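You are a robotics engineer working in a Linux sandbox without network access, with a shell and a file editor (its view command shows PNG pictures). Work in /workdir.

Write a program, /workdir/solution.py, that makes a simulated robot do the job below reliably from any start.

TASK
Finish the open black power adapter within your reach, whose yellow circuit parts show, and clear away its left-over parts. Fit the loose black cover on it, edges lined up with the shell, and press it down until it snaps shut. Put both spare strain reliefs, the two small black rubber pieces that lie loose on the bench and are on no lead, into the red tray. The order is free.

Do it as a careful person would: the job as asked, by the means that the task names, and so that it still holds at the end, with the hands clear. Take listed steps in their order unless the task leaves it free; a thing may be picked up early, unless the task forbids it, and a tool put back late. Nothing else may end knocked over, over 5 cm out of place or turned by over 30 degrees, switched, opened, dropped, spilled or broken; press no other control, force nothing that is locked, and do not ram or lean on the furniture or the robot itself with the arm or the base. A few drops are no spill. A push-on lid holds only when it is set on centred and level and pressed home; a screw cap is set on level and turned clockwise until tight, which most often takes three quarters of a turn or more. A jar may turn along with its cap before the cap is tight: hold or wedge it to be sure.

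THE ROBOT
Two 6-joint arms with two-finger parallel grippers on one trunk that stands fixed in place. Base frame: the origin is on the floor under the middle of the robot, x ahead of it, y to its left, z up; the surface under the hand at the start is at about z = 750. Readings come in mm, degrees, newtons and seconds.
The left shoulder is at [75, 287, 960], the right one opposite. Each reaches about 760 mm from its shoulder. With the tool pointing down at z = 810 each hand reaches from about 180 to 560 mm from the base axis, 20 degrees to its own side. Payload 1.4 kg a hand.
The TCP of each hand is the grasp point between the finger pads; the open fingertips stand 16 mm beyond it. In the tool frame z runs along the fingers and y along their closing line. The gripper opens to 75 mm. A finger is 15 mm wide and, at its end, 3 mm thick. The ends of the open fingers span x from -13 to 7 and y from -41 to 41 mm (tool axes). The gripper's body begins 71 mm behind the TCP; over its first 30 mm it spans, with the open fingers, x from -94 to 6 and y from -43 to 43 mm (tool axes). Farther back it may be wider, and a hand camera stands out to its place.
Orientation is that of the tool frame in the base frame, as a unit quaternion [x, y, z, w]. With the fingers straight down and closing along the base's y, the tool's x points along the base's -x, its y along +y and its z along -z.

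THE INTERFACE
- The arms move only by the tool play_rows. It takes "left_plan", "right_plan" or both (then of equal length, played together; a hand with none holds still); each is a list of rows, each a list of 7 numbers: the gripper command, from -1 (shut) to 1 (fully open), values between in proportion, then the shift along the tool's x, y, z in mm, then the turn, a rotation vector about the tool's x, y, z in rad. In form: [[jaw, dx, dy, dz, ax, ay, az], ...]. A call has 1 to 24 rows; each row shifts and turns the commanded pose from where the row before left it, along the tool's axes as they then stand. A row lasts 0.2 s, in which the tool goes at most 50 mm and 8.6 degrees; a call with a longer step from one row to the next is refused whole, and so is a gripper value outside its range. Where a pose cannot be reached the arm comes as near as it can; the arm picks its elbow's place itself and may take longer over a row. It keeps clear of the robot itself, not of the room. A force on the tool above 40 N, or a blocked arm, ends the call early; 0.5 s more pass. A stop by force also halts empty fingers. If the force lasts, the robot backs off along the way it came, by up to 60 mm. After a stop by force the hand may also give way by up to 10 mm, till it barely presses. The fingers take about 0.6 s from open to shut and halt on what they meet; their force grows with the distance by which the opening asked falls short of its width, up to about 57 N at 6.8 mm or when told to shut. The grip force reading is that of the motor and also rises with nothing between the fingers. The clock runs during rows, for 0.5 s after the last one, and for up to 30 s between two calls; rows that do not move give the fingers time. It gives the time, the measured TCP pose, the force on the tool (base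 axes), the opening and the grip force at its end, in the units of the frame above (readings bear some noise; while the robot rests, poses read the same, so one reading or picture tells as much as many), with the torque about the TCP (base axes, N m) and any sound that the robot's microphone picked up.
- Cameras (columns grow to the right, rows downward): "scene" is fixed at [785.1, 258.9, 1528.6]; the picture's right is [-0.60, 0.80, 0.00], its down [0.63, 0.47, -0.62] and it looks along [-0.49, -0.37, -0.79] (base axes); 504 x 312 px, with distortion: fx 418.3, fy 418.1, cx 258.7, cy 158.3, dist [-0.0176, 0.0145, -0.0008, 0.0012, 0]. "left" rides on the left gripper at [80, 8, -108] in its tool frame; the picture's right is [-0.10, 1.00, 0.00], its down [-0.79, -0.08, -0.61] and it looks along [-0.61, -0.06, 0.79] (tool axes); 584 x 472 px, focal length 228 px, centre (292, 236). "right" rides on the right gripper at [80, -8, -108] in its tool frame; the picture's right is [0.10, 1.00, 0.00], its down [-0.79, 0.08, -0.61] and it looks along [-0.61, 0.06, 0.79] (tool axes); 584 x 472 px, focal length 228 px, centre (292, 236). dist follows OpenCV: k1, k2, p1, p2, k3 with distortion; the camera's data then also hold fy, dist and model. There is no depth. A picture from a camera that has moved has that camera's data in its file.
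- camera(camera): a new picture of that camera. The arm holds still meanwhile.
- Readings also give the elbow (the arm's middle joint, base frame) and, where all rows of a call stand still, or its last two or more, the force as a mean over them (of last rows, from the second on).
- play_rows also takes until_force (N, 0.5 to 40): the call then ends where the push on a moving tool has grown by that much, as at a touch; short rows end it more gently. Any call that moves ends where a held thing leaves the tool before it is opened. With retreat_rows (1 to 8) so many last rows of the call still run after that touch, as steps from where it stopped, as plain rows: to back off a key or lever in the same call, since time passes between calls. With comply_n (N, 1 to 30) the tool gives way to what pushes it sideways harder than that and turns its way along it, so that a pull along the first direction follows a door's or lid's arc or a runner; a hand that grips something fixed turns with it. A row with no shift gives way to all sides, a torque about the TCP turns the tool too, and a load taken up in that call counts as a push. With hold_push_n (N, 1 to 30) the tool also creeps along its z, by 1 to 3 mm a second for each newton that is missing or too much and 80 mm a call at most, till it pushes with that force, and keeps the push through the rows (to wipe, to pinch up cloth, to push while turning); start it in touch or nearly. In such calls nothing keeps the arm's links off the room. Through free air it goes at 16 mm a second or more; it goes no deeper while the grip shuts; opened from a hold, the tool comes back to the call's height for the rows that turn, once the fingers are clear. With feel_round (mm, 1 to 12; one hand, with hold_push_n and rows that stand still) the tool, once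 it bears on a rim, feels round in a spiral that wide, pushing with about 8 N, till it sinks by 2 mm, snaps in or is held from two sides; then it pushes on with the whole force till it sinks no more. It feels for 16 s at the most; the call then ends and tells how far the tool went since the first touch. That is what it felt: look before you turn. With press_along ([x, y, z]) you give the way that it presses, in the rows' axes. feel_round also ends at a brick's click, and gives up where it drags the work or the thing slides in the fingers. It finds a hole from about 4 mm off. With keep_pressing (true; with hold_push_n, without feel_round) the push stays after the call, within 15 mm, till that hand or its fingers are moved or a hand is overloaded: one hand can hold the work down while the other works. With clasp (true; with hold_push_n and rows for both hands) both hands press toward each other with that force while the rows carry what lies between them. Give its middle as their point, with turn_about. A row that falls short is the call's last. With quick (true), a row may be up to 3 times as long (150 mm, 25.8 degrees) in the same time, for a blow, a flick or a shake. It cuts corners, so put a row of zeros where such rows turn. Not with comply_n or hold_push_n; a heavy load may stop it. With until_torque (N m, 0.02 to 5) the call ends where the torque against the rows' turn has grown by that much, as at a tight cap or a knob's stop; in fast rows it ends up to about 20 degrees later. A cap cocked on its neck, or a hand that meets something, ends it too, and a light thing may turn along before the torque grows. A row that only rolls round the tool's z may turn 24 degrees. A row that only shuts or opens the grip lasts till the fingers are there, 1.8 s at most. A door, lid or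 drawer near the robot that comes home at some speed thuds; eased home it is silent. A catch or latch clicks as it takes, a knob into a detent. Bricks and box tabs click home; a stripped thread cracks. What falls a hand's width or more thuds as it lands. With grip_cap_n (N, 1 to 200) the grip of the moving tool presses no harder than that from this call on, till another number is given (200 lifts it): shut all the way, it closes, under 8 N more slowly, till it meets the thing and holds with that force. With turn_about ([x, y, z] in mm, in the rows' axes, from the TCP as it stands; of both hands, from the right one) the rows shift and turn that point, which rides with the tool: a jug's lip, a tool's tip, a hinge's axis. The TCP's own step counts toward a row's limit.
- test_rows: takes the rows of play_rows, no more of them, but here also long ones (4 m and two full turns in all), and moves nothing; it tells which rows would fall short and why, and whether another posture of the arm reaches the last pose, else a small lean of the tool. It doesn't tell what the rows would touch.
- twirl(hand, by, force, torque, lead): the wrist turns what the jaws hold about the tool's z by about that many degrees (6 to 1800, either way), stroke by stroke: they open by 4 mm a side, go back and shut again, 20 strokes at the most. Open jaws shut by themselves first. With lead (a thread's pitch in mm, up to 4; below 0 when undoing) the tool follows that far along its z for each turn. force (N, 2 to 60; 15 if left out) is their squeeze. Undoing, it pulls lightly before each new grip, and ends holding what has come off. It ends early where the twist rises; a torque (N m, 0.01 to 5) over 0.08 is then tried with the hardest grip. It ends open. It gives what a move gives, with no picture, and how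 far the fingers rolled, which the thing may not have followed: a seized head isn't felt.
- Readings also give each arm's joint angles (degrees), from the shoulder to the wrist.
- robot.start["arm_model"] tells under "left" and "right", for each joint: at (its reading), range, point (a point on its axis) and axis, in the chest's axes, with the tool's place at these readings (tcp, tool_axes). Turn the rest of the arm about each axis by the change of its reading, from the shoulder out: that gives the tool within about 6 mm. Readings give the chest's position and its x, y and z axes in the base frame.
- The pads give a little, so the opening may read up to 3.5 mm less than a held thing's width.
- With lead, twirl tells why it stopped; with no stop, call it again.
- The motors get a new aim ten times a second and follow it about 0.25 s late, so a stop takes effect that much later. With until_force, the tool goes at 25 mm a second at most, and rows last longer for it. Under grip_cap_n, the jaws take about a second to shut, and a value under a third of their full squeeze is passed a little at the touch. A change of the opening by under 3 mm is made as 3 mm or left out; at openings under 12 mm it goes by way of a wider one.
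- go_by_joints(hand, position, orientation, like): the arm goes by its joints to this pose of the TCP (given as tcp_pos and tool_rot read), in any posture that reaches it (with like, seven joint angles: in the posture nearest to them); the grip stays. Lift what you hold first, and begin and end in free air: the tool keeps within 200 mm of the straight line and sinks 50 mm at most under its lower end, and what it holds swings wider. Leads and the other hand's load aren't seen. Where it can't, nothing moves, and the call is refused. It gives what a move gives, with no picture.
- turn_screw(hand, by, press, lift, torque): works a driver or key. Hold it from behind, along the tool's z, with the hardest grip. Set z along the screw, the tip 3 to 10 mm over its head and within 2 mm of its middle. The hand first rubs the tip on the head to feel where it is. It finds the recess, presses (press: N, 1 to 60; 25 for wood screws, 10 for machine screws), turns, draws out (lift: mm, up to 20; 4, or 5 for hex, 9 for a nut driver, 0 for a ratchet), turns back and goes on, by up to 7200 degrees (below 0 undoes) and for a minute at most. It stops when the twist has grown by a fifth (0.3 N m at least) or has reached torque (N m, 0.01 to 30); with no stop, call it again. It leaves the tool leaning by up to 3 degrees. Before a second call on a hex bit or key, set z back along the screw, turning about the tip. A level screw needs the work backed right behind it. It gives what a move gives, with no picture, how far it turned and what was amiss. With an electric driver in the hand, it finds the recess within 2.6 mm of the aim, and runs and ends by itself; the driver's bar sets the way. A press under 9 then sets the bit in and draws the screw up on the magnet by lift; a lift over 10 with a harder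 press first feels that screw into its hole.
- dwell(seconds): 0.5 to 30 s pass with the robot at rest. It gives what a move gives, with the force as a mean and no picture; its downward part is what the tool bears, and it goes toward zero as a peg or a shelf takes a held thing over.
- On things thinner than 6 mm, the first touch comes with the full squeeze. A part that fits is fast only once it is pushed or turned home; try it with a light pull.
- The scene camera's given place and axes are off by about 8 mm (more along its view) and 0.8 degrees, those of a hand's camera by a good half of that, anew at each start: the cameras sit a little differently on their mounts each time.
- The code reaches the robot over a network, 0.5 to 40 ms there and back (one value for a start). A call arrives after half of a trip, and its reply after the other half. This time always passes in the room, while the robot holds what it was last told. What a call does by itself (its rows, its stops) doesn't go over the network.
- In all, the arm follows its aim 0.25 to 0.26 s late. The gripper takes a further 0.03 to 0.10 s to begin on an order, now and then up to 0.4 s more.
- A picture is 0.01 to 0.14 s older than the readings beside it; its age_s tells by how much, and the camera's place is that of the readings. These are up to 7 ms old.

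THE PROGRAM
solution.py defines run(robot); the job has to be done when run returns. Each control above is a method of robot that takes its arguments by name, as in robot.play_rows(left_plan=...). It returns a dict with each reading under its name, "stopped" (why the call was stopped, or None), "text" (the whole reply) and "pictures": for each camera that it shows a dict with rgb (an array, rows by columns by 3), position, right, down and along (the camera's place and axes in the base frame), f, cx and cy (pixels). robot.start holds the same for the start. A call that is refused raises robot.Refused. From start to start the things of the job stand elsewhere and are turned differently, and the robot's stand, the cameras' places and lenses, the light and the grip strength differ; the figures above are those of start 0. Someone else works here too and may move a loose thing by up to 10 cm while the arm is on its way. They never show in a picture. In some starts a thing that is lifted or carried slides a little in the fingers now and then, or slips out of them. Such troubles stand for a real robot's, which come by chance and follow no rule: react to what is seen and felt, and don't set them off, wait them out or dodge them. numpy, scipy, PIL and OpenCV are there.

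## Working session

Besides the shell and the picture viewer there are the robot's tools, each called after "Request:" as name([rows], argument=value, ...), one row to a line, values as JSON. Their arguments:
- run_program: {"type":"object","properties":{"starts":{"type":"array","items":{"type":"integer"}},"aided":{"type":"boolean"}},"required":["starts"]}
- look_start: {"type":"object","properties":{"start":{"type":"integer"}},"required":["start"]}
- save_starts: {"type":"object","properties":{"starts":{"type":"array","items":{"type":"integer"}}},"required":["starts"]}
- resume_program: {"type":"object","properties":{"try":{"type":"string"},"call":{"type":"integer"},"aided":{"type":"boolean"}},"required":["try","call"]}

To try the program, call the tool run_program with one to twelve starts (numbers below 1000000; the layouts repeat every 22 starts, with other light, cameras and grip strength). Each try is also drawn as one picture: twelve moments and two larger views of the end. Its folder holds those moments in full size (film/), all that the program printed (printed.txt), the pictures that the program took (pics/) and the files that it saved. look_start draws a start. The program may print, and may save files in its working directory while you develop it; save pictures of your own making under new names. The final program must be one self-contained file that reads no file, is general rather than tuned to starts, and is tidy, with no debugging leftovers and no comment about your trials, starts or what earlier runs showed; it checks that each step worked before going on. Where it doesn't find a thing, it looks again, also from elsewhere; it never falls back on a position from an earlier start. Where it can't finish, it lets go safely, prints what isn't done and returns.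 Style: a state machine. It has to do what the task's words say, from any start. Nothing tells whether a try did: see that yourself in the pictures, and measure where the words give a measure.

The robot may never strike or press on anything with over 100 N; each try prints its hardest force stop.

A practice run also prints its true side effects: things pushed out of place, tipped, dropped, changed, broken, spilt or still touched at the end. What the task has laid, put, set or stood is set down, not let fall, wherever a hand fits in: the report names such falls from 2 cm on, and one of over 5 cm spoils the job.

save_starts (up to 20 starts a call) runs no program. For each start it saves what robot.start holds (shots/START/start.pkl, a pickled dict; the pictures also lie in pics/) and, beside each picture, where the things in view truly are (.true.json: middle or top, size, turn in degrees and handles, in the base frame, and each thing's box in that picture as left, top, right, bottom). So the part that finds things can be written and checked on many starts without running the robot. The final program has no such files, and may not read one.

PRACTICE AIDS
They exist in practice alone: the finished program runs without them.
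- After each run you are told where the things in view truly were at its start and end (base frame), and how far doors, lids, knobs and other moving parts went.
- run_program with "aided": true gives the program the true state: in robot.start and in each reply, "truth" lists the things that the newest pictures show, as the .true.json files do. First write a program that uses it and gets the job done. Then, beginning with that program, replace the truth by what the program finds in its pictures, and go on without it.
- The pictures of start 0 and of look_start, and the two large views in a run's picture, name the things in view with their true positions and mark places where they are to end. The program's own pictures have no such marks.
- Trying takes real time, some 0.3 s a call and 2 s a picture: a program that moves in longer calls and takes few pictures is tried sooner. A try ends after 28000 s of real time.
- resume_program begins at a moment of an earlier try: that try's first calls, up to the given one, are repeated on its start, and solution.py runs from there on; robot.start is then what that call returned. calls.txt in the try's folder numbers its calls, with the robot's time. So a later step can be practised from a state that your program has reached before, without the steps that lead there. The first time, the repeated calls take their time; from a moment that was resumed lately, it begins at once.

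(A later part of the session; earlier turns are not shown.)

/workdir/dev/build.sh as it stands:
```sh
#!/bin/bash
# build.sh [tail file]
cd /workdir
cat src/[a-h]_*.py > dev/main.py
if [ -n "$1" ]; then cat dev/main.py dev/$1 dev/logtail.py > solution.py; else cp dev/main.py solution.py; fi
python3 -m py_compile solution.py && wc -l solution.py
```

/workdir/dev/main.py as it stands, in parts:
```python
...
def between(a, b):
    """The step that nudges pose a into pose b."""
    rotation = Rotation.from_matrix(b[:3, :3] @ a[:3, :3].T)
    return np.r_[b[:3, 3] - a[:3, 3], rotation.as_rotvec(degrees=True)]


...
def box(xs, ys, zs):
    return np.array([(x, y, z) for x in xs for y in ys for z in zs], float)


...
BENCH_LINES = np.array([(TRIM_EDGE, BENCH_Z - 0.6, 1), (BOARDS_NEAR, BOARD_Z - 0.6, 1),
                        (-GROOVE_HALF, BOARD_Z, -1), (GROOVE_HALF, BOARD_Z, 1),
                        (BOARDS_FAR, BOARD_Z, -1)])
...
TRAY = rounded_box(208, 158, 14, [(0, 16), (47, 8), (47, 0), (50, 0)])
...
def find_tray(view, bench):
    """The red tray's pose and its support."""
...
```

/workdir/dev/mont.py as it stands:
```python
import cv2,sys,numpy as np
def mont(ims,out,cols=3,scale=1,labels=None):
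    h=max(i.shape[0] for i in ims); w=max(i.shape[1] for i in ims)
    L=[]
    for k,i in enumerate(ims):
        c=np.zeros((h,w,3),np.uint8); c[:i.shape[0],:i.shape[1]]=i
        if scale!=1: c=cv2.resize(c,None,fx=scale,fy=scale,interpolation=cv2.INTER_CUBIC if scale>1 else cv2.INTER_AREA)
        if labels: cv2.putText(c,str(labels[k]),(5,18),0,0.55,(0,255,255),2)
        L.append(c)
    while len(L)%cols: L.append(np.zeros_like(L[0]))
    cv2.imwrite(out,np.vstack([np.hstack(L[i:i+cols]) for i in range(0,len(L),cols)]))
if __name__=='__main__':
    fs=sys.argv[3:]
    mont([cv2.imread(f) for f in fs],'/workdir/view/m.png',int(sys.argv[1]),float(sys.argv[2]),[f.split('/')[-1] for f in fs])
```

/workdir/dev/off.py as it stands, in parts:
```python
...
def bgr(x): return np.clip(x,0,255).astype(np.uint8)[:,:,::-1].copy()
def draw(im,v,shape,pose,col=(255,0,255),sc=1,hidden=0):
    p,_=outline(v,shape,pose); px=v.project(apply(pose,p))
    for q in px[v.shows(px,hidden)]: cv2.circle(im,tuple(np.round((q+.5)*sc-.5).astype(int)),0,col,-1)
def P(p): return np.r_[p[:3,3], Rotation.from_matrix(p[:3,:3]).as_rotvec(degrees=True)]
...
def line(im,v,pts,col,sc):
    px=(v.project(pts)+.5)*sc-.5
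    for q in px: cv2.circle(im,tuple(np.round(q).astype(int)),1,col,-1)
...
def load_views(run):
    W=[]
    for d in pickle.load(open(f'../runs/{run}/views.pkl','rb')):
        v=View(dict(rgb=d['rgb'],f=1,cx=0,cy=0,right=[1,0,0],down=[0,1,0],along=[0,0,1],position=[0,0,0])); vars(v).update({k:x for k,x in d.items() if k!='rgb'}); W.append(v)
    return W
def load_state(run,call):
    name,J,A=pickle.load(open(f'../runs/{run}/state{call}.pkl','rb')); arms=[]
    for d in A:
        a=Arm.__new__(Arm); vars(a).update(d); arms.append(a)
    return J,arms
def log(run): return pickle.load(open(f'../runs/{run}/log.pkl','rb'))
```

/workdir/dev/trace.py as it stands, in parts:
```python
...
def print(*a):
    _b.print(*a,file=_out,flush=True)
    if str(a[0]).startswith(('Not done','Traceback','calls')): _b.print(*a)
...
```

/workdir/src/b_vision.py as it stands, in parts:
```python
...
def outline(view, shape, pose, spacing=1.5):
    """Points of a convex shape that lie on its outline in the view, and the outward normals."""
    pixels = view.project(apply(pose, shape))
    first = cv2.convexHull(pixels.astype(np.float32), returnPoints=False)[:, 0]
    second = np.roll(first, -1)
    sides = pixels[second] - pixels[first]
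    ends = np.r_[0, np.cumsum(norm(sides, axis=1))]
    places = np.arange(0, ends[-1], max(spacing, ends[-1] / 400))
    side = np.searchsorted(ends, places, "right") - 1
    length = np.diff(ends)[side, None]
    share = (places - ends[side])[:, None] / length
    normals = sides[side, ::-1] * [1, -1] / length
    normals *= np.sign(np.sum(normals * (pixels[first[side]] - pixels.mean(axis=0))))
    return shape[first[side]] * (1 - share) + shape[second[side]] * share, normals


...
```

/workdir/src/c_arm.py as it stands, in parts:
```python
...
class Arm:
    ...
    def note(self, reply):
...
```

```bash
cd /workdir; cat src/f_job.py
```

```text
# ------------------------------------------------------- the state machine

class Job:
    """Each state is a method that does one step, checks it and returns the state that follows."""

    MOST_VISITS = 8
    WIRE_HEIGHTS = (21.5, 20.3, 22.7, 19.5, 23.5)     # of the fingertip that brushes the wire in, attempt by attempt
    SEARCH_SPOTS = [(-60, -130), (-60, 0), (-60, -260), (-60, 110), (-150, -60), (40, -60), (40, -200), (-150, 70),
                    (40, 70), (-150, -190), (30, -330), (130, -230), (130, 60), (-20, -190), (-20, -70), (-20, 40)]

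    def __init__(self, robot):
        self.robot = robot
        self.left, self.right = Arm(robot, "left"), Arm(robot, "right")
        pictures = robot.start["pictures"]
        self.bench = find_bench(View(pictures["scene"]), [arm.view_of(pictures[arm.side]) for arm in self.arms])
        for arm in self.arms:
            arm.use_bench(self.bench)
        self.views = {arm: [arm.place(arm.view_of(pictures[arm.side]))] for arm in self.arms}
        self.shell = self.cover = self.cover_place = self.held = self.tray = self.relief = None
        self.wire_attempts, self.wire_in, self.shut = 0, False, False
        self.sighted, self.false_spots, self.failed_grips, self.in_tray = [], [], [], []

    @property
    def arms(self):
        return self.left, self.right

    def run(self):
        for state in (self.find_adapter, self.check_tray):
            visits = Counter()
            while state is not None and visits[state] < self.MOST_VISITS:
                visits[state] += 1
                state = state()
            self.withdraw()
        if not self.shut:
            print("Not done: the adapter's cover is not snapped shut.")
        if len(self.in_tray) < 2:
            print(f"Not done: {len(self.in_tray)} of the 2 spare strain reliefs lie in the tray.")

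    def withdraw(self):
        """Set down whatever a hand still holds, and take both hands away."""
        for arm in self.arms:
            if arm.holding:
                arm.feel_down(raised(arm.pose, -120), 3.0)
                arm.set_opening(arm.opening + 12)
            arm.park()

    def look_at(self, arm, spot, distance):
        """A view of a spot, or None where the arm cannot get one. The first views also calibrate the camera."""
        if not arm.travel(arm.vantage([*spot[:2], BOARD_Z], distance)):
            return None
        view = arm.look()
        if not arm.calibrated and arm.opening > FULL_OPENING - 1:
            self.views[arm].append(view)
            if len(self.views[arm]) > 3:
                arm.calibrate(self.views[arm])
        return view

    def scene(self):
        return scene_view(self.robot.camera(camera="scene")["pictures"]["scene"], self.bench)

    # Keeping track of the shell and the cover

    def see_shell(self, view):
        """Bring the shell's pose up to date; tells whether the view shows it."""
        fits = [(None, 0.0) if self.shell is None else fit_shell(view, self.shell, [2, 4, 1], [1.5, 4, 1])]
        if fits[0][1] < 0.55:
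            fits.append(find_shell(view, self.bench))
        shell, support = max(fits, key=lambda fit: fit[1])
        if view.placed and support > 0.45:
            self.shell = shell
        return view.placed and support > 0.45

    def see_cover(self, view):
        """Bring the pose of the cover on the bench up to date; tells whether the view shows it."""
        fits = [(None, 0.0)]
        if self.cover is not None:
            fits.append(fit_shape(view, COVER, self.cover, [5, 5, 1, 0.5, 0.5, 3], [3, 5, 0, 0, 0, 2]))
        if fits[-1][1] < 0.65:
            fits += find_cases(view, self.bench, COVER, self.shell)
        cover, support = max(fits, key=lambda fit: fit[1])
        if view.placed and support > 0.55:
            yaw = yaw_of(self.shell) + wrapped(yaw_of(cover) - yaw_of(self.shell), 180)
            self.cover = flat(*cover[:2, 3], ground_under(cover), yaw)
        return view.placed and support > 0.55

    def see_cover_on_shell(self, view):
        """Fit the cover where it lies on the shell; tells whether it is there."""
        cover, support = fit_shape(view, COVER, raised(self.shell, 20), [3, 3, 3, 2, 3, 2], [2, 3, 1.5, 1, 2, 1])
        self.cover = cover if support > 0.45 else None
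        return support > 0.45

    def see_held_cover(self):
        """Look how the cover sits in the hand, and where the shell is below it; tells whether both show."""
        view = self.left.look()
        cover, support = fit_shape(view, COVER, self.left.pose @ self.held, [2, 1, 2, 0.5, 3, 0.5])
        if support < 0.5:
            cover, support = fit_shape(view, COVER, cover, [2, 1, 2, 0.5, 3, 0.5], [4, 0.5, 4, 0, 6, 0])
        if support > 0.4:
            self.held = inv(self.left.pose) @ cover
        hidden = view.silhouette(apply(self.left.pose @ self.held, COVER), 2)
        shell, shell_support = fit_shell(view, self.shell, [1, 4, 2], [0, 4, 0], hidden)
        if abs(yaw_of(shell) - yaw_of(self.shell)) < 1.2:      # too little of it shows to trust a slight turn
            shell, shell_support = fit_shell(view, self.shell, [0.3, 4, 0], [0, 4, 0], hidden)
        if shell_support > 0.55:
            self.shell = shell
        return view.placed and support > 0.4 and shell_support > 0.55

    # The adapter

    def find_adapter(self):
        """Find the open adapter and the loose cover."""
        arm = self.left
        self.right.park()
        arm.set_opening(FULL_OPENING)
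        self.shell = self.cover = None
        for spot in ((-110, 0), (-40, 120), (-40, -70), (-20, 40), (-20, 210), (-20, -160), (-110, 140), (50, 60)):
            view = self.look_at(arm, spot, 130)
            if view is not None and self.see_shell(view):
                self.see_cover(view)
            elif view is not None and self.shell is not None:
                self.see_cover(view)
            if arm.calibrated and self.cover is not None:
                return self.grip_cover if self.wire_in else self.tuck_wire
        return self.find_adapter

    def tuck_wire(self):
        """The output wire bulges over the shell's side, where the cover would pinch it: brush it in with a finger."""
        arm, height = self.left, self.WIRE_HEIGHTS[self.wire_attempts % len(self.WIRE_HEIGHTS)]
        lean = arm.least_lean([self.shell @ flat(-43, 6, z, 0) for z in (20, 80)], range(6, 40, 3), 5)
        if lean is None:
            return self.find_adapter

        def beside_wire(z):
            return tip_at(self.shell @ flat(-45 + lean / 4, -31, z, 0), lean, FULL_OPENING / 2)

        arm.set_opening(FULL_OPENING, grip_cap_n=200)
        if not (arm.travel(beside_wire(75)) and self.see_shell(arm.look())
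                and arm.move(beside_wire(42)) and self.see_shell(arm.look())):
            return self.find_adapter
        self.wire_attempts += 1
        arm.move(beside_wire(height + 7), 8)
        for z in (height + 3, height, height):
            arm.creep(beside_wire(z), [1.5, 1, 0.5])
            if not self.see_shell(arm.look()):
                return self.find_adapter
        arm.set_opening(48)
        arm.set_opening(FULL_OPENING)
        arm.move(beside_wire(42), 10)
        view = arm.look()
        if not self.see_shell(view):
            return self.find_adapter
        self.wire_in = wire_contrast(view, self.shell) < 0.5
        return self.grip_cover if self.wire_in else self.tuck_wire

    def grip_cover(self):
        """Take the cover by its long sides, from the bench or from where it lies askew on the shell."""
        arm, on_shell = self.left, self.cover[2, 3] > BOARD_Z + 10
        places = [raised(self.cover, 5), raised(self.cover, 60), raised(self.shell, 22), raised(self.shell, 60)]
        lean = arm.least_lean(places, range(10, 45, 3), 10)
        if lean is None:
            return self.find_adapter

        def over_cover(z):
            return tip_at(flat(*self.cover[:3, 3], yaw_of(self.cover)) @ flat(-7, 0, 4.5 + z, 0), lean)

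        see = self.see_cover_on_shell if on_shell else self.see_cover
        arm.set_opening(FULL_OPENING)
        for go, z in ((arm.travel, 55), (arm.move, 25), (arm.move, 25)):
            if not (go(over_cover(z)) and see(arm.look())):
                return self.find_adapter
            if abs(between(arm.pose, over_cover(25))).max() < 5:
                break
        arm.move(over_cover(7), 8)
        arm.creep(over_cover(0), [2, 1, 1])
        arm.set_opening(0, grip_cap_n=40)
        cover, support = fit_shape(arm.look(), COVER, self.cover, [5, 5, 1, 0.5, 0.5, 3], [2, 3, 1, 0, 0, 1])
        if abs(arm.opening - CASE_WIDTH) > 4 or support < 0.4:
            arm.set_opening(FULL_OPENING)
            return self.find_adapter
        self.held = inv(arm.pose) @ cover
        if not on_shell:
            self.cover_place = self.cover
        return self.seat_cover if self.wire_in else self.lay_cover_aside

    def carry_cover(self, place):
        """Bring the cover to 45 mm over a place; tells whether it is still in the hand."""
        arm = self.left
        arm.rise(BOARD_Z + 48 - (arm.pose @ self.held)[2, 3], 10)
        if arm.holding:
            arm.move(raised(place, 48) @ inv(self.held), 15)
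        return arm.holding

    def seat_cover(self):
        """Lower the cover, level and lined up, to just over the shell, and let it settle there."""
        arm, seat = self.left, flat(0.3, 0, 26, 0)
        if not self.carry_cover(self.shell):
            return self.find_adapter
        if not self.see_held_cover():
            return self.lay_cover_aside
        for z in (12, 0, 0, 0, 0, 0):
            arm.creep(raised(self.shell @ seat, z) @ inv(self.held), [0.4, 0.4, 1] if z == 0 else [0.7, 0.5, 2.5])
            seen = self.see_held_cover()
            if not arm.holding:
                return self.find_adapter
            if seen and np.all(abs(between(self.shell @ seat, arm.pose @ self.held)) < [0.7, 0.6, 2, 1.2, 1.2, 0.8]):
                break
        else:
            return self.seat_cover
        arm.set_opening(70)
        arm.rise(35, 10)
        return self.press_cover if self.see_cover_on_shell(arm.look()) else self.find_adapter

    def lay_cover_aside(self):
        """Put the cover back where it lay."""
        arm = self.left
        if self.carry_cover(self.cover_place):
            arm.move(raised(self.cover_place, 10) @ inv(self.held), 10)
            arm.feel_down(raised(self.cover_place, -4) @ inv(self.held))
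        arm.set_opening(FULL_OPENING)
        return self.find_adapter

    def press_cover(self):
        """Press on the cover's middle with the shut fingers until it snaps."""
        arm = self.left
        lean = arm.least_lean([raised(self.shell, z) for z in (30, 65)], range(9, 45, 3), 5)

        def over_middle(z):
            return tip_at(raised(self.shell, z), lean or 30)

        arm.set_opening(0, grip_cap_n=20)
        arm.move(over_middle(58))
        arm.creep(over_middle(48), [2, 1.5, 2])
        arm.sounds.clear()
        if arm.feel_down(over_middle(30)):
            touch = arm.joints
            for force in (10, 20, 28):
                if not arm.push(force, touch) or "snap" in arm.sounds:
                    break
            arm.push(0, touch)
        arm.rise(35)
        arm.set_opening(FULL_OPENING)
        return self.check_cover

    def check_cover(self):
        """The cover is shut if it snapped, did not spring open again, and lies low and level."""
        arm = self.left
        if not self.see_cover_on_shell(arm.look()):
            return self.find_adapter
        low = self.cover[2, 3] - self.shell[2, 3] < (SHUT_HEIGHT + LOOSE_HEIGHT) / 2 and tilt_of(self.cover) < 2
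        if "pop" in arm.sounds:
            self.wire_in = False
        self.shut = low and arm.sounds[-1:] == ["snap"]
        return None if self.shut else self.grip_cover

    # The strain reliefs

    def see_tray(self, view):
        """Bring the tray's pose up to date; tells whether the view shows it."""
        tray, support = find_tray(view, self.bench)
        if support > 0.5:
            self.tray = tray
        return support > 0.5

    def look_at_tray(self):
        """A view that shows the tray from close by, or None."""
        for spot in (None, None, (150, -130), (150, 20), (150, -260)):
            if spot is None and self.tray is None:
                continue
            view = self.look_at(self.right, self.tray[:2, 3] if spot is None else spot, 140)
            if view is not None and view.placed and self.see_tray(view):
                return view
            self.see_tray(self.scene())
        return None

    def check_tray(self):
        """Count the reliefs in the tray."""
        self.right.set_opening(FULL_OPENING)
        if self.tray is None:
            self.see_tray(self.scene())
        view = self.look_at_tray()
        if view is None:
            return self.check_tray
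        self.in_tray = reliefs_in(view, self.tray)
        return None if len(self.in_tray) >= 2 else self.find_relief

    def spare_reliefs(self, ground):
        return [relief for relief in ground.reliefs()
                if all(norm(relief[:2, 3] - spot) > 15 for spot in self.false_spots)]

    def find_relief(self):
        """Search the bench for a loose relief, first where one has been sighted."""
        arm = self.right
        arm.set_opening(FULL_OPENING)
        spots = list(self.SEARCH_SPOTS)
        while spots or self.sighted:
            if self.sighted and arm.calibrated:
                self.relief = self.sighted.pop(0)
                view = self.look_at(arm, self.relief[:2, 3], 110)
                if view is not None and self.see_relief(view, 30):
                    return self.grip_relief
                continue
            view = self.look_at(arm, spots.pop(0), 140) if spots else None
            if view is not None and view.placed:
                self.sighted += [relief for relief in Ground(view).reliefs()
                                 if all(norm(relief[:2, 3] - other[:2, 3]) > 25 for other in self.sighted)]
            elif not spots:
                break
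        return self.check_tray

    def see_relief(self, view, reach):
        """Find the relief again within that reach of where it was; tells whether it is there."""
        self.ground = Ground(view)
        near = [relief for relief in self.ground.reliefs() if norm(relief[:2, 3] - self.relief[:2, 3]) < reach]
        if near and view.placed:
            self.relief = min(near, key=lambda relief: norm(relief[:2, 3] - self.relief[:2, 3]))
        return bool(near) and view.placed

    def grip_relief(self):
        """Pinch the relief with the fingertips down on the bench."""
        arm = self.right
        tried = [yaw for spot, yaw in self.failed_grips if norm(spot - self.relief[:2, 3]) < 25]
        grip = plan_grip(arm, self.ground, self.relief, tried)
        if grip is None:
            return self.find_relief
        pose, opening, yaw = grip
        offset = pose[:3, 3] - self.relief[:3, 3]

        def over_relief(z):
            return frame(pose[:3, :3], self.relief[:3, 3] + offset + [0, 0, z])

        self.failed_grips.append((self.relief[:2, 3], yaw))
        arm.set_opening(opening)
        for go, z, reach in ((arm.travel, 60, 14), (arm.move, 22, 5)):
            if not go(over_relief(z)):
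                return self.find_relief
            relief, contrast, support = fit_relief(arm.look(), self.relief[:3, 3], reach)
            if contrast < 22 or support < 0.35:
                return self.find_relief
            self.relief = flat(*relief[:2, 3], self.relief[2, 3], yaw_of(relief))
        arm.creep(over_relief(12), [1, 1, 2])
        arm.feel_down(over_relief(-3))
        arm.relax()
        arm.set_opening(0, grip_cap_n=20)
        if arm.holding:
            arm.rise(25, 8)
        if arm.holding:
            return self.place_relief
        arm.set_opening(opening)
        self.sighted.insert(0, self.relief)
        return self.find_relief

    def place_relief(self):
        """Set the relief down on the tray's floor."""
        arm = self.right
        view = self.look_at_tray()
        pose = None if view is None else plan_release(arm, self.tray, reliefs_in(view, self.tray))
        if not arm.holding:
            return self.check_tray
        if pose is None or not arm.travel(raised(pose, 75)) or not self.see_tray(arm.look()):
            return self.place_relief
        pose = plan_release(arm, self.tray, reliefs_in(view, self.tray))
        arm.move(raised(pose, 70))
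        arm.move(raised(pose, 14), 12)
        arm.feel_down(raised(pose, -6))
        arm.relax()
        arm.set_opening(arm.opening + 12)
        arm.rise(70)
        return self.check_tray


def run(robot):
    Job(robot).run()
```

```bash
cd /workdir; cat dev/trace.py dev/logtail.py dev/off.py dev/t29.py dev/t24.py
```

```text
# ---- development only
import os as _os
def P(p): return np.r_[p[:3,3], Rotation.from_matrix(p[:3,:3]).as_rotvec(degrees=True)]
def F(p): return '(%.1f %.1f %.1f y%.1f)' % (*p[:3,3], yaw_of(p)) if p is not None else None
def _truth(job):
    for n,k,r in job.robot.log[::-1]:
        if r.get('truth'): return r['truth']
    return []
def _wire(job):
    T=_truth(job); a=[u for u in T if u['name']=='closed power adapter']
    for t in T:
        if t['name']=='output wire' and a:
            return np.int32(apply(inv(flat(*a[0]['centre'][:2], 756, a[0]['yaw'] + 90)), t['corners']).round()).tolist()
_last={}
def _wrap(cls,name,show):
    f=getattr(cls,name)
    def g(self,*a,**k):
        r=f(self,*a,**k); t=show(self,r,*a)
        if t: print(t)
        return r
    g.__name__=name; setattr(cls,name,g)
def _state(name):
    f=getattr(Job,name)
    def g(self):
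        print('== %s #%d' % (name,len(self.robot.log)-1))
        _pickle.dump((name,{k:v for k,v in vars(self).items() if k not in('robot','left','right','views','ground')},[{k:v for k,v in vars(a).items() if k!='robot'} for a in self.arms]),open('state%d.pkl'%(len(self.robot.log)-1),'wb'))
        return f(self)
    g.__name__=name; setattr(Job,name,g)
for _n in 'find_adapter tuck_wire grip_cover seat_cover lay_cover_aside press_cover check_cover check_tray find_relief grip_relief place_relief'.split():
    if hasattr(Job,_n): _state(_n)
_VIEWS=[]
def _keep(self,v):
    v.tool,v.opening,v.side,v.call=self.pose,self.opening,self.side,len(self.robot.log)-1
    d={k:x for k,x in vars(v).items() if k not in('warmth','lightness')}; d['rgb']=np.uint8(v.rgb); _VIEWS.append(d); _last['view']=d
    return None if v.placed else '  unplaced #%d'%v.call
_wrap(Arm,'look',_keep)
_wrap(Arm,'calibrate',lambda s,r,v:'  mount %s %s'%(s.calibrated,between(s.nominal_mount,s.mount)[:3]))
_wrap(Arm,'creep',lambda s,r,p,sl:None if r else '  creep failed %s F%.1f'%(between(s.pose,p),s.force[2]))
_wrap(Arm,'feel_down',lambda s,r,*a:'  feel %s tip z %.1f'%(r,apply(s.pose,[6,0,16])[2]))
_wrap(Arm,'set_opening',lambda s,r,w:'  grip %.1f'%s.opening if w==0 and s.opening>1 else None)
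def _shell(s,r,v,*a):
    _last['view']['shell']=s.shell; _last['view']['wire']=_wire(s)
    if not r: return '  no shell #%d'%v.call
    if s.left.pose[2,3]<BOARD_Z+70 and not s.left.holding: return '  shell %s tip %s wire %.2f %s'%(F(s.shell),apply(inv(s.shell)@s.left.pose,[6,-37.5,16]),wire_contrast(v,s.shell),(_wire(s) or ['?'])[0::3])
_wrap(Job,'see_shell',_shell)
_wrap(Job,'see_cover',lambda s,r,v:None if r else '  no cover #%d'%v.call)
_wrap(Job,'see_cover_on_shell',lambda s,r,v:'  on shell %s'%(P(inv(s.shell)@s.cover) if r else None))
def _held(s,r):
    _last['view']['shell']=s.shell; _last['view']['held']=s.held
    return '  held %s rel %s shell %s'%(r,P(inv(s.shell)@s.left.pose@s.held),F(s.shell))
_wrap(Job,'see_held_cover',_held)
def _tray(s,r,v):
    if 'view' in _last and getattr(v,'call',0): _last['view']['tray']=s.tray
    return None if r else '  no tray'
_wrap(Job,'see_tray',_tray)
_wrap(Job,'see_relief',lambda s,r,*a:'  relief %s %s'%(r,F(s.relief)))
_pg=plan_grip
def plan_grip(*a):
    g=_pg(*a); print('  plan',g and 'lean %d open %d skew %d'%(tilt_of(g[0]),g[1],wrapped(g[2]-yaw_of(a[2])))); return g
_fr=fit_relief
def fit_relief(view,spot,reach=None):
    r=_fr(view,spot,reach or 5)
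    if reach: print('  refit %s c%d s%.2f'%(F(r[0]),r[1],r[2]))
    return r
_ri=reliefs_in
def reliefs_in(view,tray):
    r=_ri(view,tray); print('  tray %s has %s'%(F(tray),np.int32(r).tolist())); return r
_run0=run
import builtins as _b
_out=open('trace.txt','w')
def print(*a):
    _b.print(*a,file=_out,flush=True)
    if str(a[0]).startswith(('Not done','Traceback','calls')): _b.print(*a)
def run(robot):
    try: _run0(robot)
    finally:
        _pickle.dump(_VIEWS,open('views.pkl','wb')); print('calls',len(robot.log),'pictures',len(_VIEWS))


# ---- development only
import pickle as _pickle, traceback as _tb
np.set_printoptions(precision=1, suppress=True, linewidth=200)
class _Logged:
    def __init__(self, robot):
        self._robot, self.start, self.Refused, self.log = robot, robot.start, robot.Refused, [("start", {}, robot.start)]
    def __getattr__(self, name):
        def call(**kw):
            reply = getattr(self._robot, name)(**kw)
            self.log.append((name, kw, reply))
            extra = [l for l in reply["text"].split("\n") if not l.startswith(("left_", "right_", "chest", "clock", "left joints", "right joints", "taken", "went by"))]
            if extra: print("   #%d %s:" % (len(self.log) - 1, name), " | ".join(extra)[:300])
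            return reply
        return call
_run = run
def run(robot):
    logged = _Logged(robot)
    try:
        _run(logged)
    except Exception:
        print(_tb.format_exc())
    finally:
        _pickle.dump(logged.log, open("log.pkl", "wb"))
from main import *
import pickle,json,time,sys
from mont import mont
np.set_printoptions(precision=1,suppress=True,linewidth=200)
class R: pass
def true_bench(T):
    B=flat(0,0,0,-45); ad=[t['centre'] for t in T if t['name']=='closed power adapter'][0]
    return flat((apply(inv(B),ad)[0]+16.2)*2**.5,0,0,-45)
def tpose(T,name,B):
    return [np.r_[apply(inv(B),t['centre']),wrapped(t['yaw']+90+45,360),t['tilt']] for t in T if t['name']==name]
def start_views(s):
    r=R(); r.start=pickle.load(open(f'../shots/{s}/start.pkl','rb'))
    arms=[Arm(r,h) for h in ('left','right')]
    T=[t for c in ('scene','left','right') for t in json.load(open(f'../shots/{s}/pics/000_{c}.true.json'))['things']]
    T=list({(t['name'],tuple(t['centre'])):t for t in T}.values())
    B=find_bench(View(r.start['pictures']['scene']),[a.view_of(r.start['pictures'][a.side]) for a in arms])
    for a in arms: a.use_bench(B)
    return B,T,[a.place(a.view_of(r.start['pictures'][a.side])) for a in arms]+[scene_view(r.start['pictures']['scene'],B)]
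def old_views(run):
    L=pickle.load(open(f'../runs/{run}/log.pkl','rb')); r=R(); r.start=L[0][2]
    arms={h:Arm(r,h) for h in ('left','right')}; T=r.start['truth']
    B=true_bench(T)
    for a in arms.values(): a.use_bench(B)
    out=[]
    for t,k,rep in L:
        if t=='shot':
            a=arms[k[0]]; a.note(rep); v=a.place(a.view_of(rep['pictures'][k[0]])); v.tag=k; v.error=a.error; out.append(v)
    return B,T,out
def bgr(x): return np.clip(x,0,255).astype(np.uint8)[:,:,::-1].copy()
def draw(im,v,shape,pose,col=(255,0,255),sc=1,hidden=0):
    p,_=outline(v,shape,pose); px=v.project(apply(pose,p))
    for q in px[v.shows(px,hidden)]: cv2.circle(im,tuple(np.round((q+.5)*sc-.5).astype(int)),0,col,-1)
def P(p): return np.r_[p[:3,3], Rotation.from_matrix(p[:3,:3]).as_rotvec(degrees=True)]
def run_views(run, side='left', pre=None, mount=None):
    """all pictures of one arm in a logged run, placed"""
    L=pickle.load(open(f'../runs/{run}/log.pkl','rb'))
    if pre: L=pickle.load(open(f'../runs/{pre[0]}/log.pkl','rb'))[:pre[1]+1]+L[1:]
    r=R(); r.start=L[0][2]; arms=[Arm(r,h) for h in ('left','right')]; pics=r.start['pictures']
    B=find_bench(View(pics['scene']),[a.view_of(pics[a.side]) for a in arms]); a=arms[side=='right']; a.use_bench(B)
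    out=[a.place(a.view_of(pics[side]))]; out[0].call=0
    for i,(n,k,rep) in enumerate(L[1:],1):
        if n!='camera': a.note(rep)
        elif k['camera']==side:
            v=a.place(a.view_of(rep['pictures'][side])); v.call=i; v.tool=a.pose; v.opening=a.opening; v.error=a.error; out.append(v)
            if len(out)==4: a.mount=fit_mount(out,a.nominal_mount,a.opening)[0]
    return B,out
def line(im,v,pts,col,sc):
    px=(v.project(pts)+.5)*sc-.5
    for q in px: cv2.circle(im,tuple(np.round(q).astype(int)),1,col,-1)
def dense(ring,n=3.):
    out=[]
    for a,b in zip(ring,np.roll(ring,-1,0)):
        k=max(1,int(norm(b-a)/n)); out+=[a+(b-a)*t/k for t in range(k)]
    return np.array(out)
def zoom(v,pts,sc,gain=1.5,pad=8):
    px=v.project(pts); lo=np.maximum(px.min(0)-pad,0).astype(int); hi=(px.max(0)+pad).astype(int)
    im=cv2.resize(bgr(255*(v.rgb/255*gain)**.8),None,fx=sc,fy=sc,interpolation=cv2.INTER_CUBIC)
    return im,np.s_[lo[1]*sc:hi[1]*sc,lo[0]*sc:hi[0]*sc]
def saved_views(run):
    bench,TB,T,D=pickle.load(open(f'../runs/{run}/views.pkl','rb')); W=[]
    for d in D:
        v=View.__new__(View); vars(v).update(d); W.append(v)
    return bench,TB,T,W
def load_views(run):
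    W=[]
    for d in pickle.load(open(f'../runs/{run}/views.pkl','rb')):
        v=View(dict(rgb=d['rgb'],f=1,cx=0,cy=0,right=[1,0,0],down=[0,1,0],along=[0,0,1],position=[0,0,0])); vars(v).update({k:x for k,x in d.items() if k!='rgb'}); W.append(v)
    return W
def load_state(run,call):
    name,J,A=pickle.load(open(f'../runs/{run}/state{call}.pkl','rb')); arms=[]
    for d in A:
        a=Arm.__new__(Arm); vars(a).update(d); arms.append(a)
    return J,arms
def log(run): return pickle.load(open(f'../runs/{run}/log.pkl','rb'))
from off import *
for run in ('032_start12','032_start15','032_start37','032_start7','032_start20'):
    bench,TB,T,W=saved_views(run); p,s=find_tray(W[9],bench); print(P(p),s,tpose(T,'red reject tray',TB))
J,_=load_state('033_start0',75)
for v in load_views('033_start0')[-13:]:
    t0=time.time(); p,s=find_tray(v,J['bench']); print(v.call,p is not None and (P(p),s,reliefs_in(v,p)),time.time()-t0)
S=pickle.load(open('starts.pkl','rb'))
for s in range(0,40,3):
    B,T,W=S[s]; p,sup=find_tray(W[2],B); print(s,p is not None and P(p)[:2]-tpose(T,'red reject tray',B)[0][:2],round(sup,2),end=';')
print([round(float(wire_contrast(v,v.shell)),2) for v in load_views('033_start0')[3:11] if hasattr(v,'shell')])
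from off import *
ims=[];lab=[]
for run in ('032_start12','032_start15','032_start37','032_start20','032_start7'):
    bench,TB,T,W=saved_views(run)
    r=R(); r.start=pickle.load(open(f'../runs/{run}/log.pkl','rb'))[0][2]; arm=Arm(r,'right'); arm.use_bench(bench)
    R_=[apply(inv(TB),t['centre']) for t in T if t['name']=='spare strain relief']; print(run,R_)
    for k,v in enumerate(W):
        t0=time.time(); g=Ground(v); n=len(g.specks()); F=g.reliefs(); t1=time.time()-t0
        print('  ',k,n,[np.r_[np.int32(p[:2,3]),int(yaw_of(p))].tolist() for p in F],'%.1fs'%t1)
        if k in (5,7):
            tr=R_[(k-5)//2]; F=[p for p in F if norm(p[:2,3]-tr[:2])<35]
            if not F: continue
            t0=time.time(); G=plan_grip(arm,g,F[0]); H=g.heights(F[0]); c=np.int32(F[0][:2,3]-g.origin)
            im=bgr(g.rgb*1.3); im[...,0]=np.clip((H-749)*12,0,255); im=cv2.resize(im[c[0]-50:c[0]+50,c[1]-60:c[1]+60],None,fx=3,fy=3)
            if G:
                for side in (1,-1):
                    pts=apply(G[0],fingertip(G[1],side)); 
                    for sl,col in ((np.s_[:4],(255,255,255)),(np.s_[4:],(0,255,255))):
                        q=((pts[sl,:2]-g.origin-c+[50,60]+.5)*3)[:,::-1]; cv2.polylines(im,[cv2.convexHull(np.int32(q))],True,col)
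            ims.append(im); lab.append('%s l%d w%d y%d %.1fs'%(run[9:],tilt_of(G[0]),G[1],wrapped(G[2]),time.time()-t0) if G else 'none')
    tray,s=find_tray(W[9],bench); t0=time.time(); p=plan_release(arm,tray,[]); a=apply(inv(tray)@p,[6,0,16]); p2=plan_release(arm,tray,[a[:2]])
    print('  tray',s,reliefs_in(W[9],tray),a,tilt_of(p),apply(inv(tray)@p2,[6,0,16]),tilt_of(p2),time.time()-t0)
mont(ims,'../view/m.png',4,1,lab)
```

```bash
cd /workdir; python3 - <<'E'
p='src/b_vision.py'; s=open(p).read()
s=s.replace('''    places = np.arange(0, ends[-1], max(spacing, ends[-1] / 400))
''','''    places = np.linspace(0, ends[-1], int(np.clip(ends[-1] / spacing, 3, 400)), endpoint=False)
''')
open(p,'w').write(s)
E
dev/build.sh trace.py; cd dev; time python3 t29.py; cat ../runs/033_start0/trace.txt 2>/dev/null | head -150 || true; ls ../runs/033_start0
```

```text
1514 solution.py
[170.   15.6 750.    0.    0.  -83.5] 0.6186186186186187 [array([171.2,  12.8, 775. ,   7. ,   0. ])]
[149.  -32.1 750.    0.    0.  -89.4] 0.5492227979274611 [array([ 149.3,  -43.1,  775. , -179. ,    0. ])]
[156.8 -41.9 750.    0.    0.  -87.7] 0.7591036414565826 [array([ 149.3,  -43.1,  775. , -179. ,    0. ])]
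[ 145.8 -112.7  750.     0.     0.   -88. ] 0.9430199430199431 [array([ 146.4, -118. ,  775. ,    2. ,    0. ])]
[171.2 -14.  750.    0.    0.  -88.9] 0.9577039274924471 [array([171.9,  -6.3, 775. ,   1. ,   0. ])]
1277 False 0.12100768089294434
1320 False 0.12261033058166504
1362 False 0.1359553337097168
1406 False 0.13664627075195312
1416 (array([181.3, -62. , 750. ,   0. ,   0. ,  -0.1]), np.float64(0.5850746268656717), []) 1.8684968948364258
1419 (array([160.7, -59.1, 750. ,   0. ,   0. , -89.6]), np.float64(0.7137404580152672), []) 1.3928658962249756
1421 (array([163.7, -43.5, 750. ,   0. ,   0. ,  90.3]), np.float64(0.5), [array([68.8, 60.5])]) 1.1913480758666992
1423 (array([159.6, -42.9, 750. ,   0. ,   0. ,  89.5]), np.float64(0.7832512315270936), [array([-63.3,  59.8]), array([-43.1,  60.6]), array([-82. ,  57.8])]) 1.2583844661712646
1427 (array([161. , -44.8, 750. ,   0. ,   0. ,  89.5]), np.float64(0.7226890756302521), []) 1.2061216831207275
1429 False 0.13796615600585938
1453 (array([156.8, -41.7, 750. ,   0. ,   0. , -89.9]), np.float64(0.6708074534161491), [array([-71.9,  10.5])]) 1.9339830875396729
1456 (array([157.1, -39.1, 750. ,   0. ,   0. , -89.9]), np.float64(0.75), [array([-32.3,  18. ])]) 1.668848991394043
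1473 (array([155.2, -75. , 750. ,   0. ,   0. , -89.9]), np.float64(0.5125), [array([-0.1, -5.4])]) 1.5948865413665771
0 [ -1.2 -14.1] 0.95;3 [ -6.3 -14.4] 0.91;6 [-0.8 -4.8] 0.89;9 [ 7.2 12.4] 0.94;12 [ -1.  -11.8] 0.97;15 [-9.2 -7.3] 0.81;18 [-12.7  -3.3] 0.72;21 [ 9.8 -3.3] 0.77;24 [-14.9  -7.7] 0.83;27 [7.1 0. ] 0.91;30 [13.1  6. ] 0.62;33 [-2.5 14.8] 0.91;36 [ 31.9 -16.1] 0.89;39 [-15.6   7.6] 0.79;[2.01, 1.28, 1.39, 1.21, 1.34, 0.23]
calls.txt
film
film.png
log.pkl
pics
printed.txt
solution.py
state0.pkl
state1140.pkl
state1412.pkl
state1416.pkl
state1423.pkl
state1450.pkl
state1470.pkl
state179.pkl
state295.pkl
state391.pkl
state496.pkl
state61.pkl
state704.pkl
state726.pkl
state727.pkl
state75.pkl
state763.pkl
state8.pkl
state870.pkl
views.pkl
real	0m52.939s
user	0m36.373s
sys	0m15.955s
```

```bash
cd /workdir/dev; cat > t30.py <<'E'
from off import *
J,_=load_state('033_start0',75)
ims=[];lab=[]
for v in load_views('033_start0')[-9:]:
    p,s=find_tray(v,J['bench']); im=bgr(v.rgb)
    if p is not None: draw(im,v,TRAY,p,(0,255,0))
    ims.append(im); lab.append('%d %.2f'%(v.call,s))
mont(ims,'../view/m.png',3,0.9,lab)
print([t for t in log('033_start0')[0][2]['truth'] if 'tray' in t['name']])
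E
python3 t30.py; cat mont.py
```

```text
[{'name': 'red reject tray', 'centre': [573.0, -148.0, 775.0], 'size': [200.0, 150.0, 50.0], 'yaw': -135.0, 'tilt': 0, 'foot_top_z': [750.0, 800.0]}]
import cv2,sys,numpy as np
def mont(ims,out,cols=3,scale=1,labels=None):
    h=max(i.shape[0] for i in ims); w=max(i.shape[1] for i in ims)
    L=[]
    for k,i in enumerate(ims):
        c=np.zeros((h,w,3),np.uint8); c[:i.shape[0],:i.shape[1]]=i
        if scale!=1: c=cv2.resize(c,None,fx=scale,fy=scale,interpolation=cv2.INTER_CUBIC if scale>1 else cv2.INTER_AREA)
        if labels: cv2.putText(c,str(labels[k]),(5,18),0,0.55,(0,255,255),2)
        L.append(c)
    while len(L)%cols: L.append(np.zeros_like(L[0]))
    cv2.imwrite(out,np.vstack([np.hstack(L[i:i+cols]) for i in range(0,len(L),cols)]))
if __name__=='__main__':
    fs=sys.argv[3:]
    mont([cv2.imread(f) for f in fs],'/workdir/view/m.png',int(sys.argv[1]),float(sys.argv[2]),[f.split('/')[-1] for f in fs])
```

View /workdir/view/m.png

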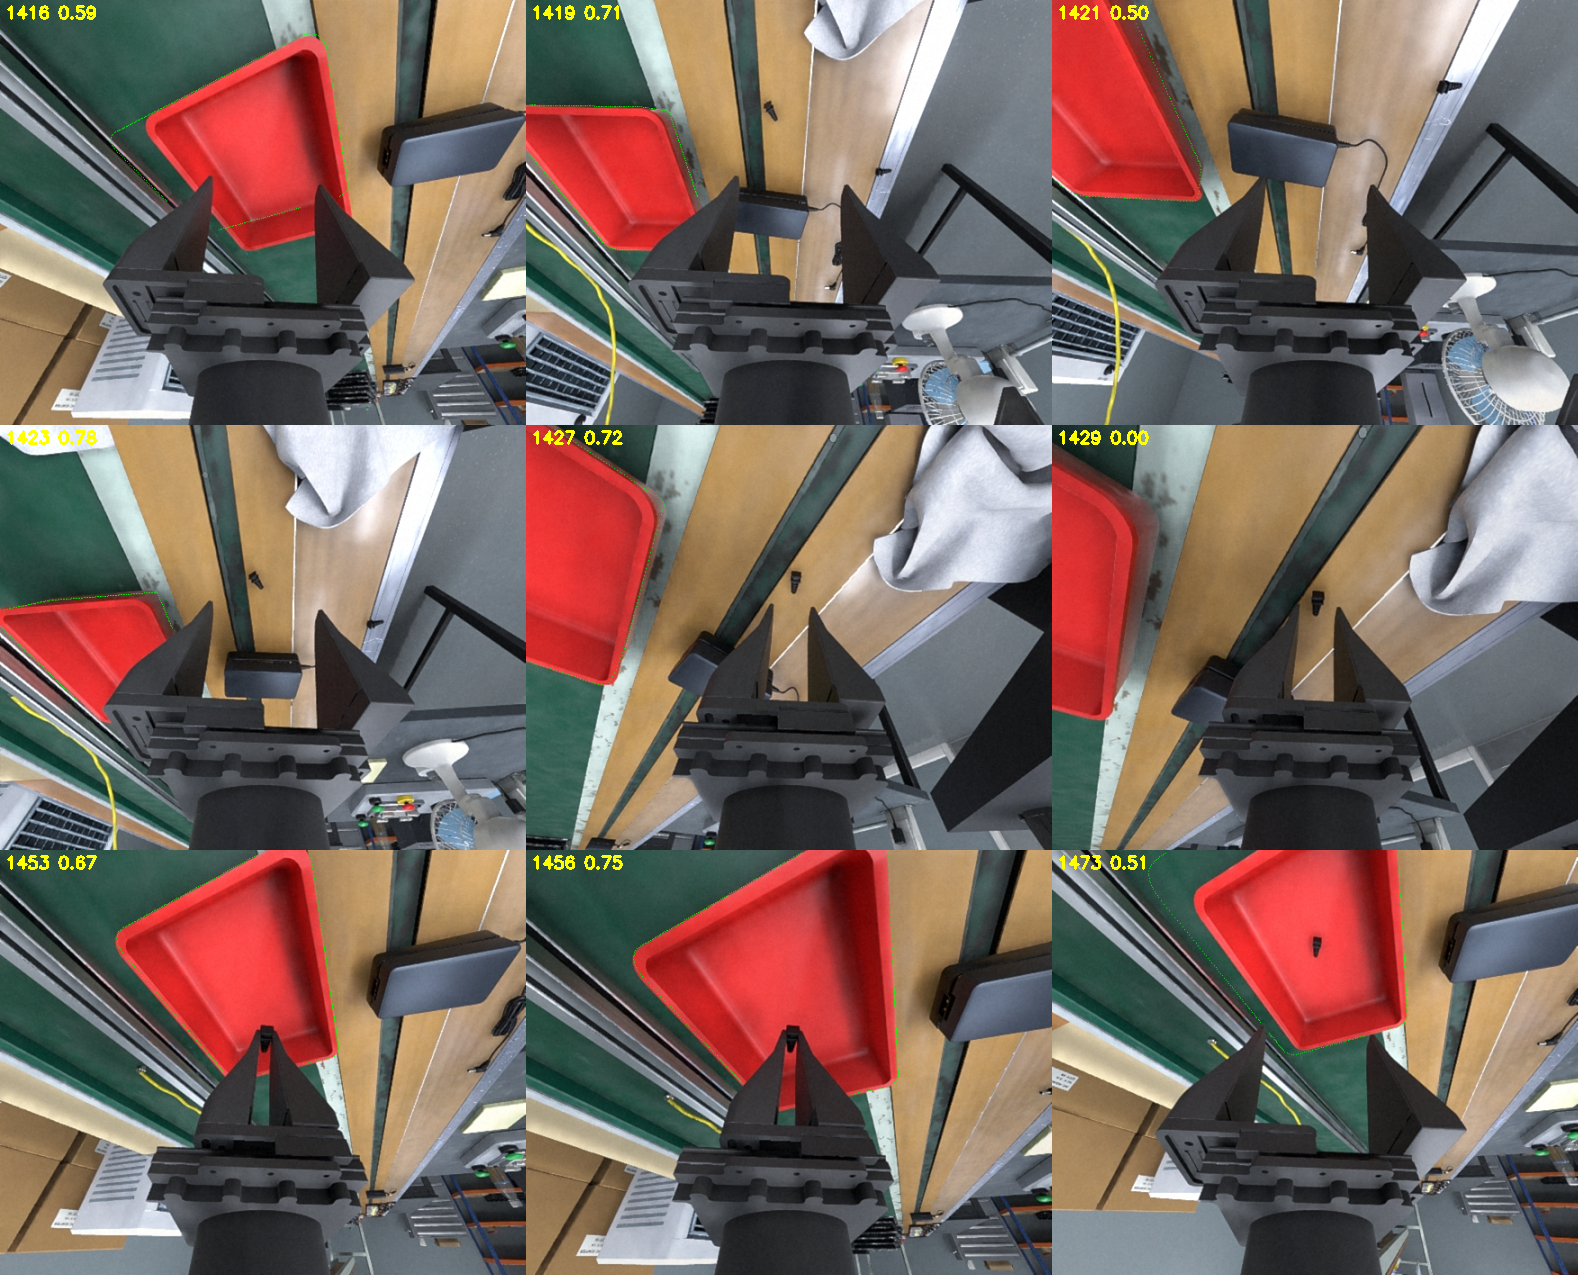

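```bash
cd /workdir/dev; cat > t31.py <<'E'
from off import *
J,A=load_state('033_start0',1412); a=A[1]; L=log('033_start0')
print(a.calibrated, between(a.nominal_mount,a.mount))
ims=[];lab=[]
for v in load_views('033_start0')[-9:]:
    a.note([r for n,k,r in L[:v.call] if n!='camera'][-1])
    print(v.call,v.placed,between(a.read_pose,v.tool),P(v.tool)[:3])
    if v.call in (1416,1473,1453):
        im=bgr(v.rgb)
        for x,z,s in BENCH_LINES: line(im,v,box([x],range(-400,400,10),[z]),(255,0,255),1)
        ims.append(im)
mont(ims,'../view/m.png',3,0.9)
E
python3 t31.py; cat ../runs/033_start0/printed.txt | tail -30
```

```text
False [0. 0. 0. 0. 0. 0.]
1416 True [ 0.1  0.   2.7 -4.   2.3  2.2] [145.4 -78.2 888.3]
1419 True [12.   0.   9.6 -3.1  1.3  2.3] [ -48.9 -129.3  904.2]
1421 True [16.1  0.  -1.4 -4.7  0.7  2.5] [-55.9 -27.8 882. ]
1423 True [ 8.4  0.  -1.4 -4.7  2.   2.4] [ -32.9 -153.   865.6]
1427 True [10.8  0.  -2.  -4.7  1.7  2.2] [ -23.  -139.5  830.3]
1429 True [11.7  0.  -1.8 -4.6  1.7  2.2] [ -24.7 -143.3  793.2]
1453 True [ 1.3  0.  -3.3 -4.   2.3  2.9] [133.7 -64.  885.8]
1456 True [-1.1  0.  -2.7 -3.6  2.8  2.9] [153.9 -60.6 838.9]
1473 True [ 8.4  0.  -1.6  0.9  2.7  2.7] [153.8 -69.2 892.3]
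  creep failed [-0.9  0.8  0.3 -0.1  0.2 -0. ] F-1.0
  held True rel [ 1.4 -0.4 25.9  0.2 -0.4 -0.7]
  creep failed [-2.4  1.7 -2.2 -0.1  0.4  0. ] F0.7
  held True rel [ 2.9  0.  28.1  0.2 -0.4 -0.1]
  creep failed [ 0.5  2.   2.9 -0.  -0.1  0.1] F-0.1
  no shell #1362
  held False rel [ 0.3 -1.9 23.7  0.1 -0.2  0.1]
  creep failed [ 0.3  1.5  2.4 -0.  -0.1  0.2] F2.4
  no shell #1406
  held False rel [ 0.4 -1.5 23.4  0.2 -0.3 -0.2]
  feel True tip z 781.1
== check_tray #1412
  tray (156.3 -37.0 750.0 y-90.1) has []
== find_relief #1416
  mount True [-3.5 -1.5 -3.8]
  relief True (-25.8 -139.7 760.0 y118.9)
== grip_relief #1423
  plan lean 0 open 26 skew 0
  refit (-26.0 -141.1 760.0 y116.8) c55 s0.95
  refit (-26.0 -140.8 760.0 y117.7) c57 s1.00
  feel True tip z 756.5
  grip 8.4
== place_relief #1450
  tray (156.8 -41.7 750.0 y-89.9) has [[-71, 10]]
  tray (157.1 -39.1 750.0 y-89.9) has [[-70, 10]]
  feel True tip z 755.8
== check_tray #1470
  tray (155.2 -75.0 750.0 y-89.9) has [[84, 41], [0, -5]]
Not done: the adapter's cover is not snapped shut.
calls 1476 pictures 89
```

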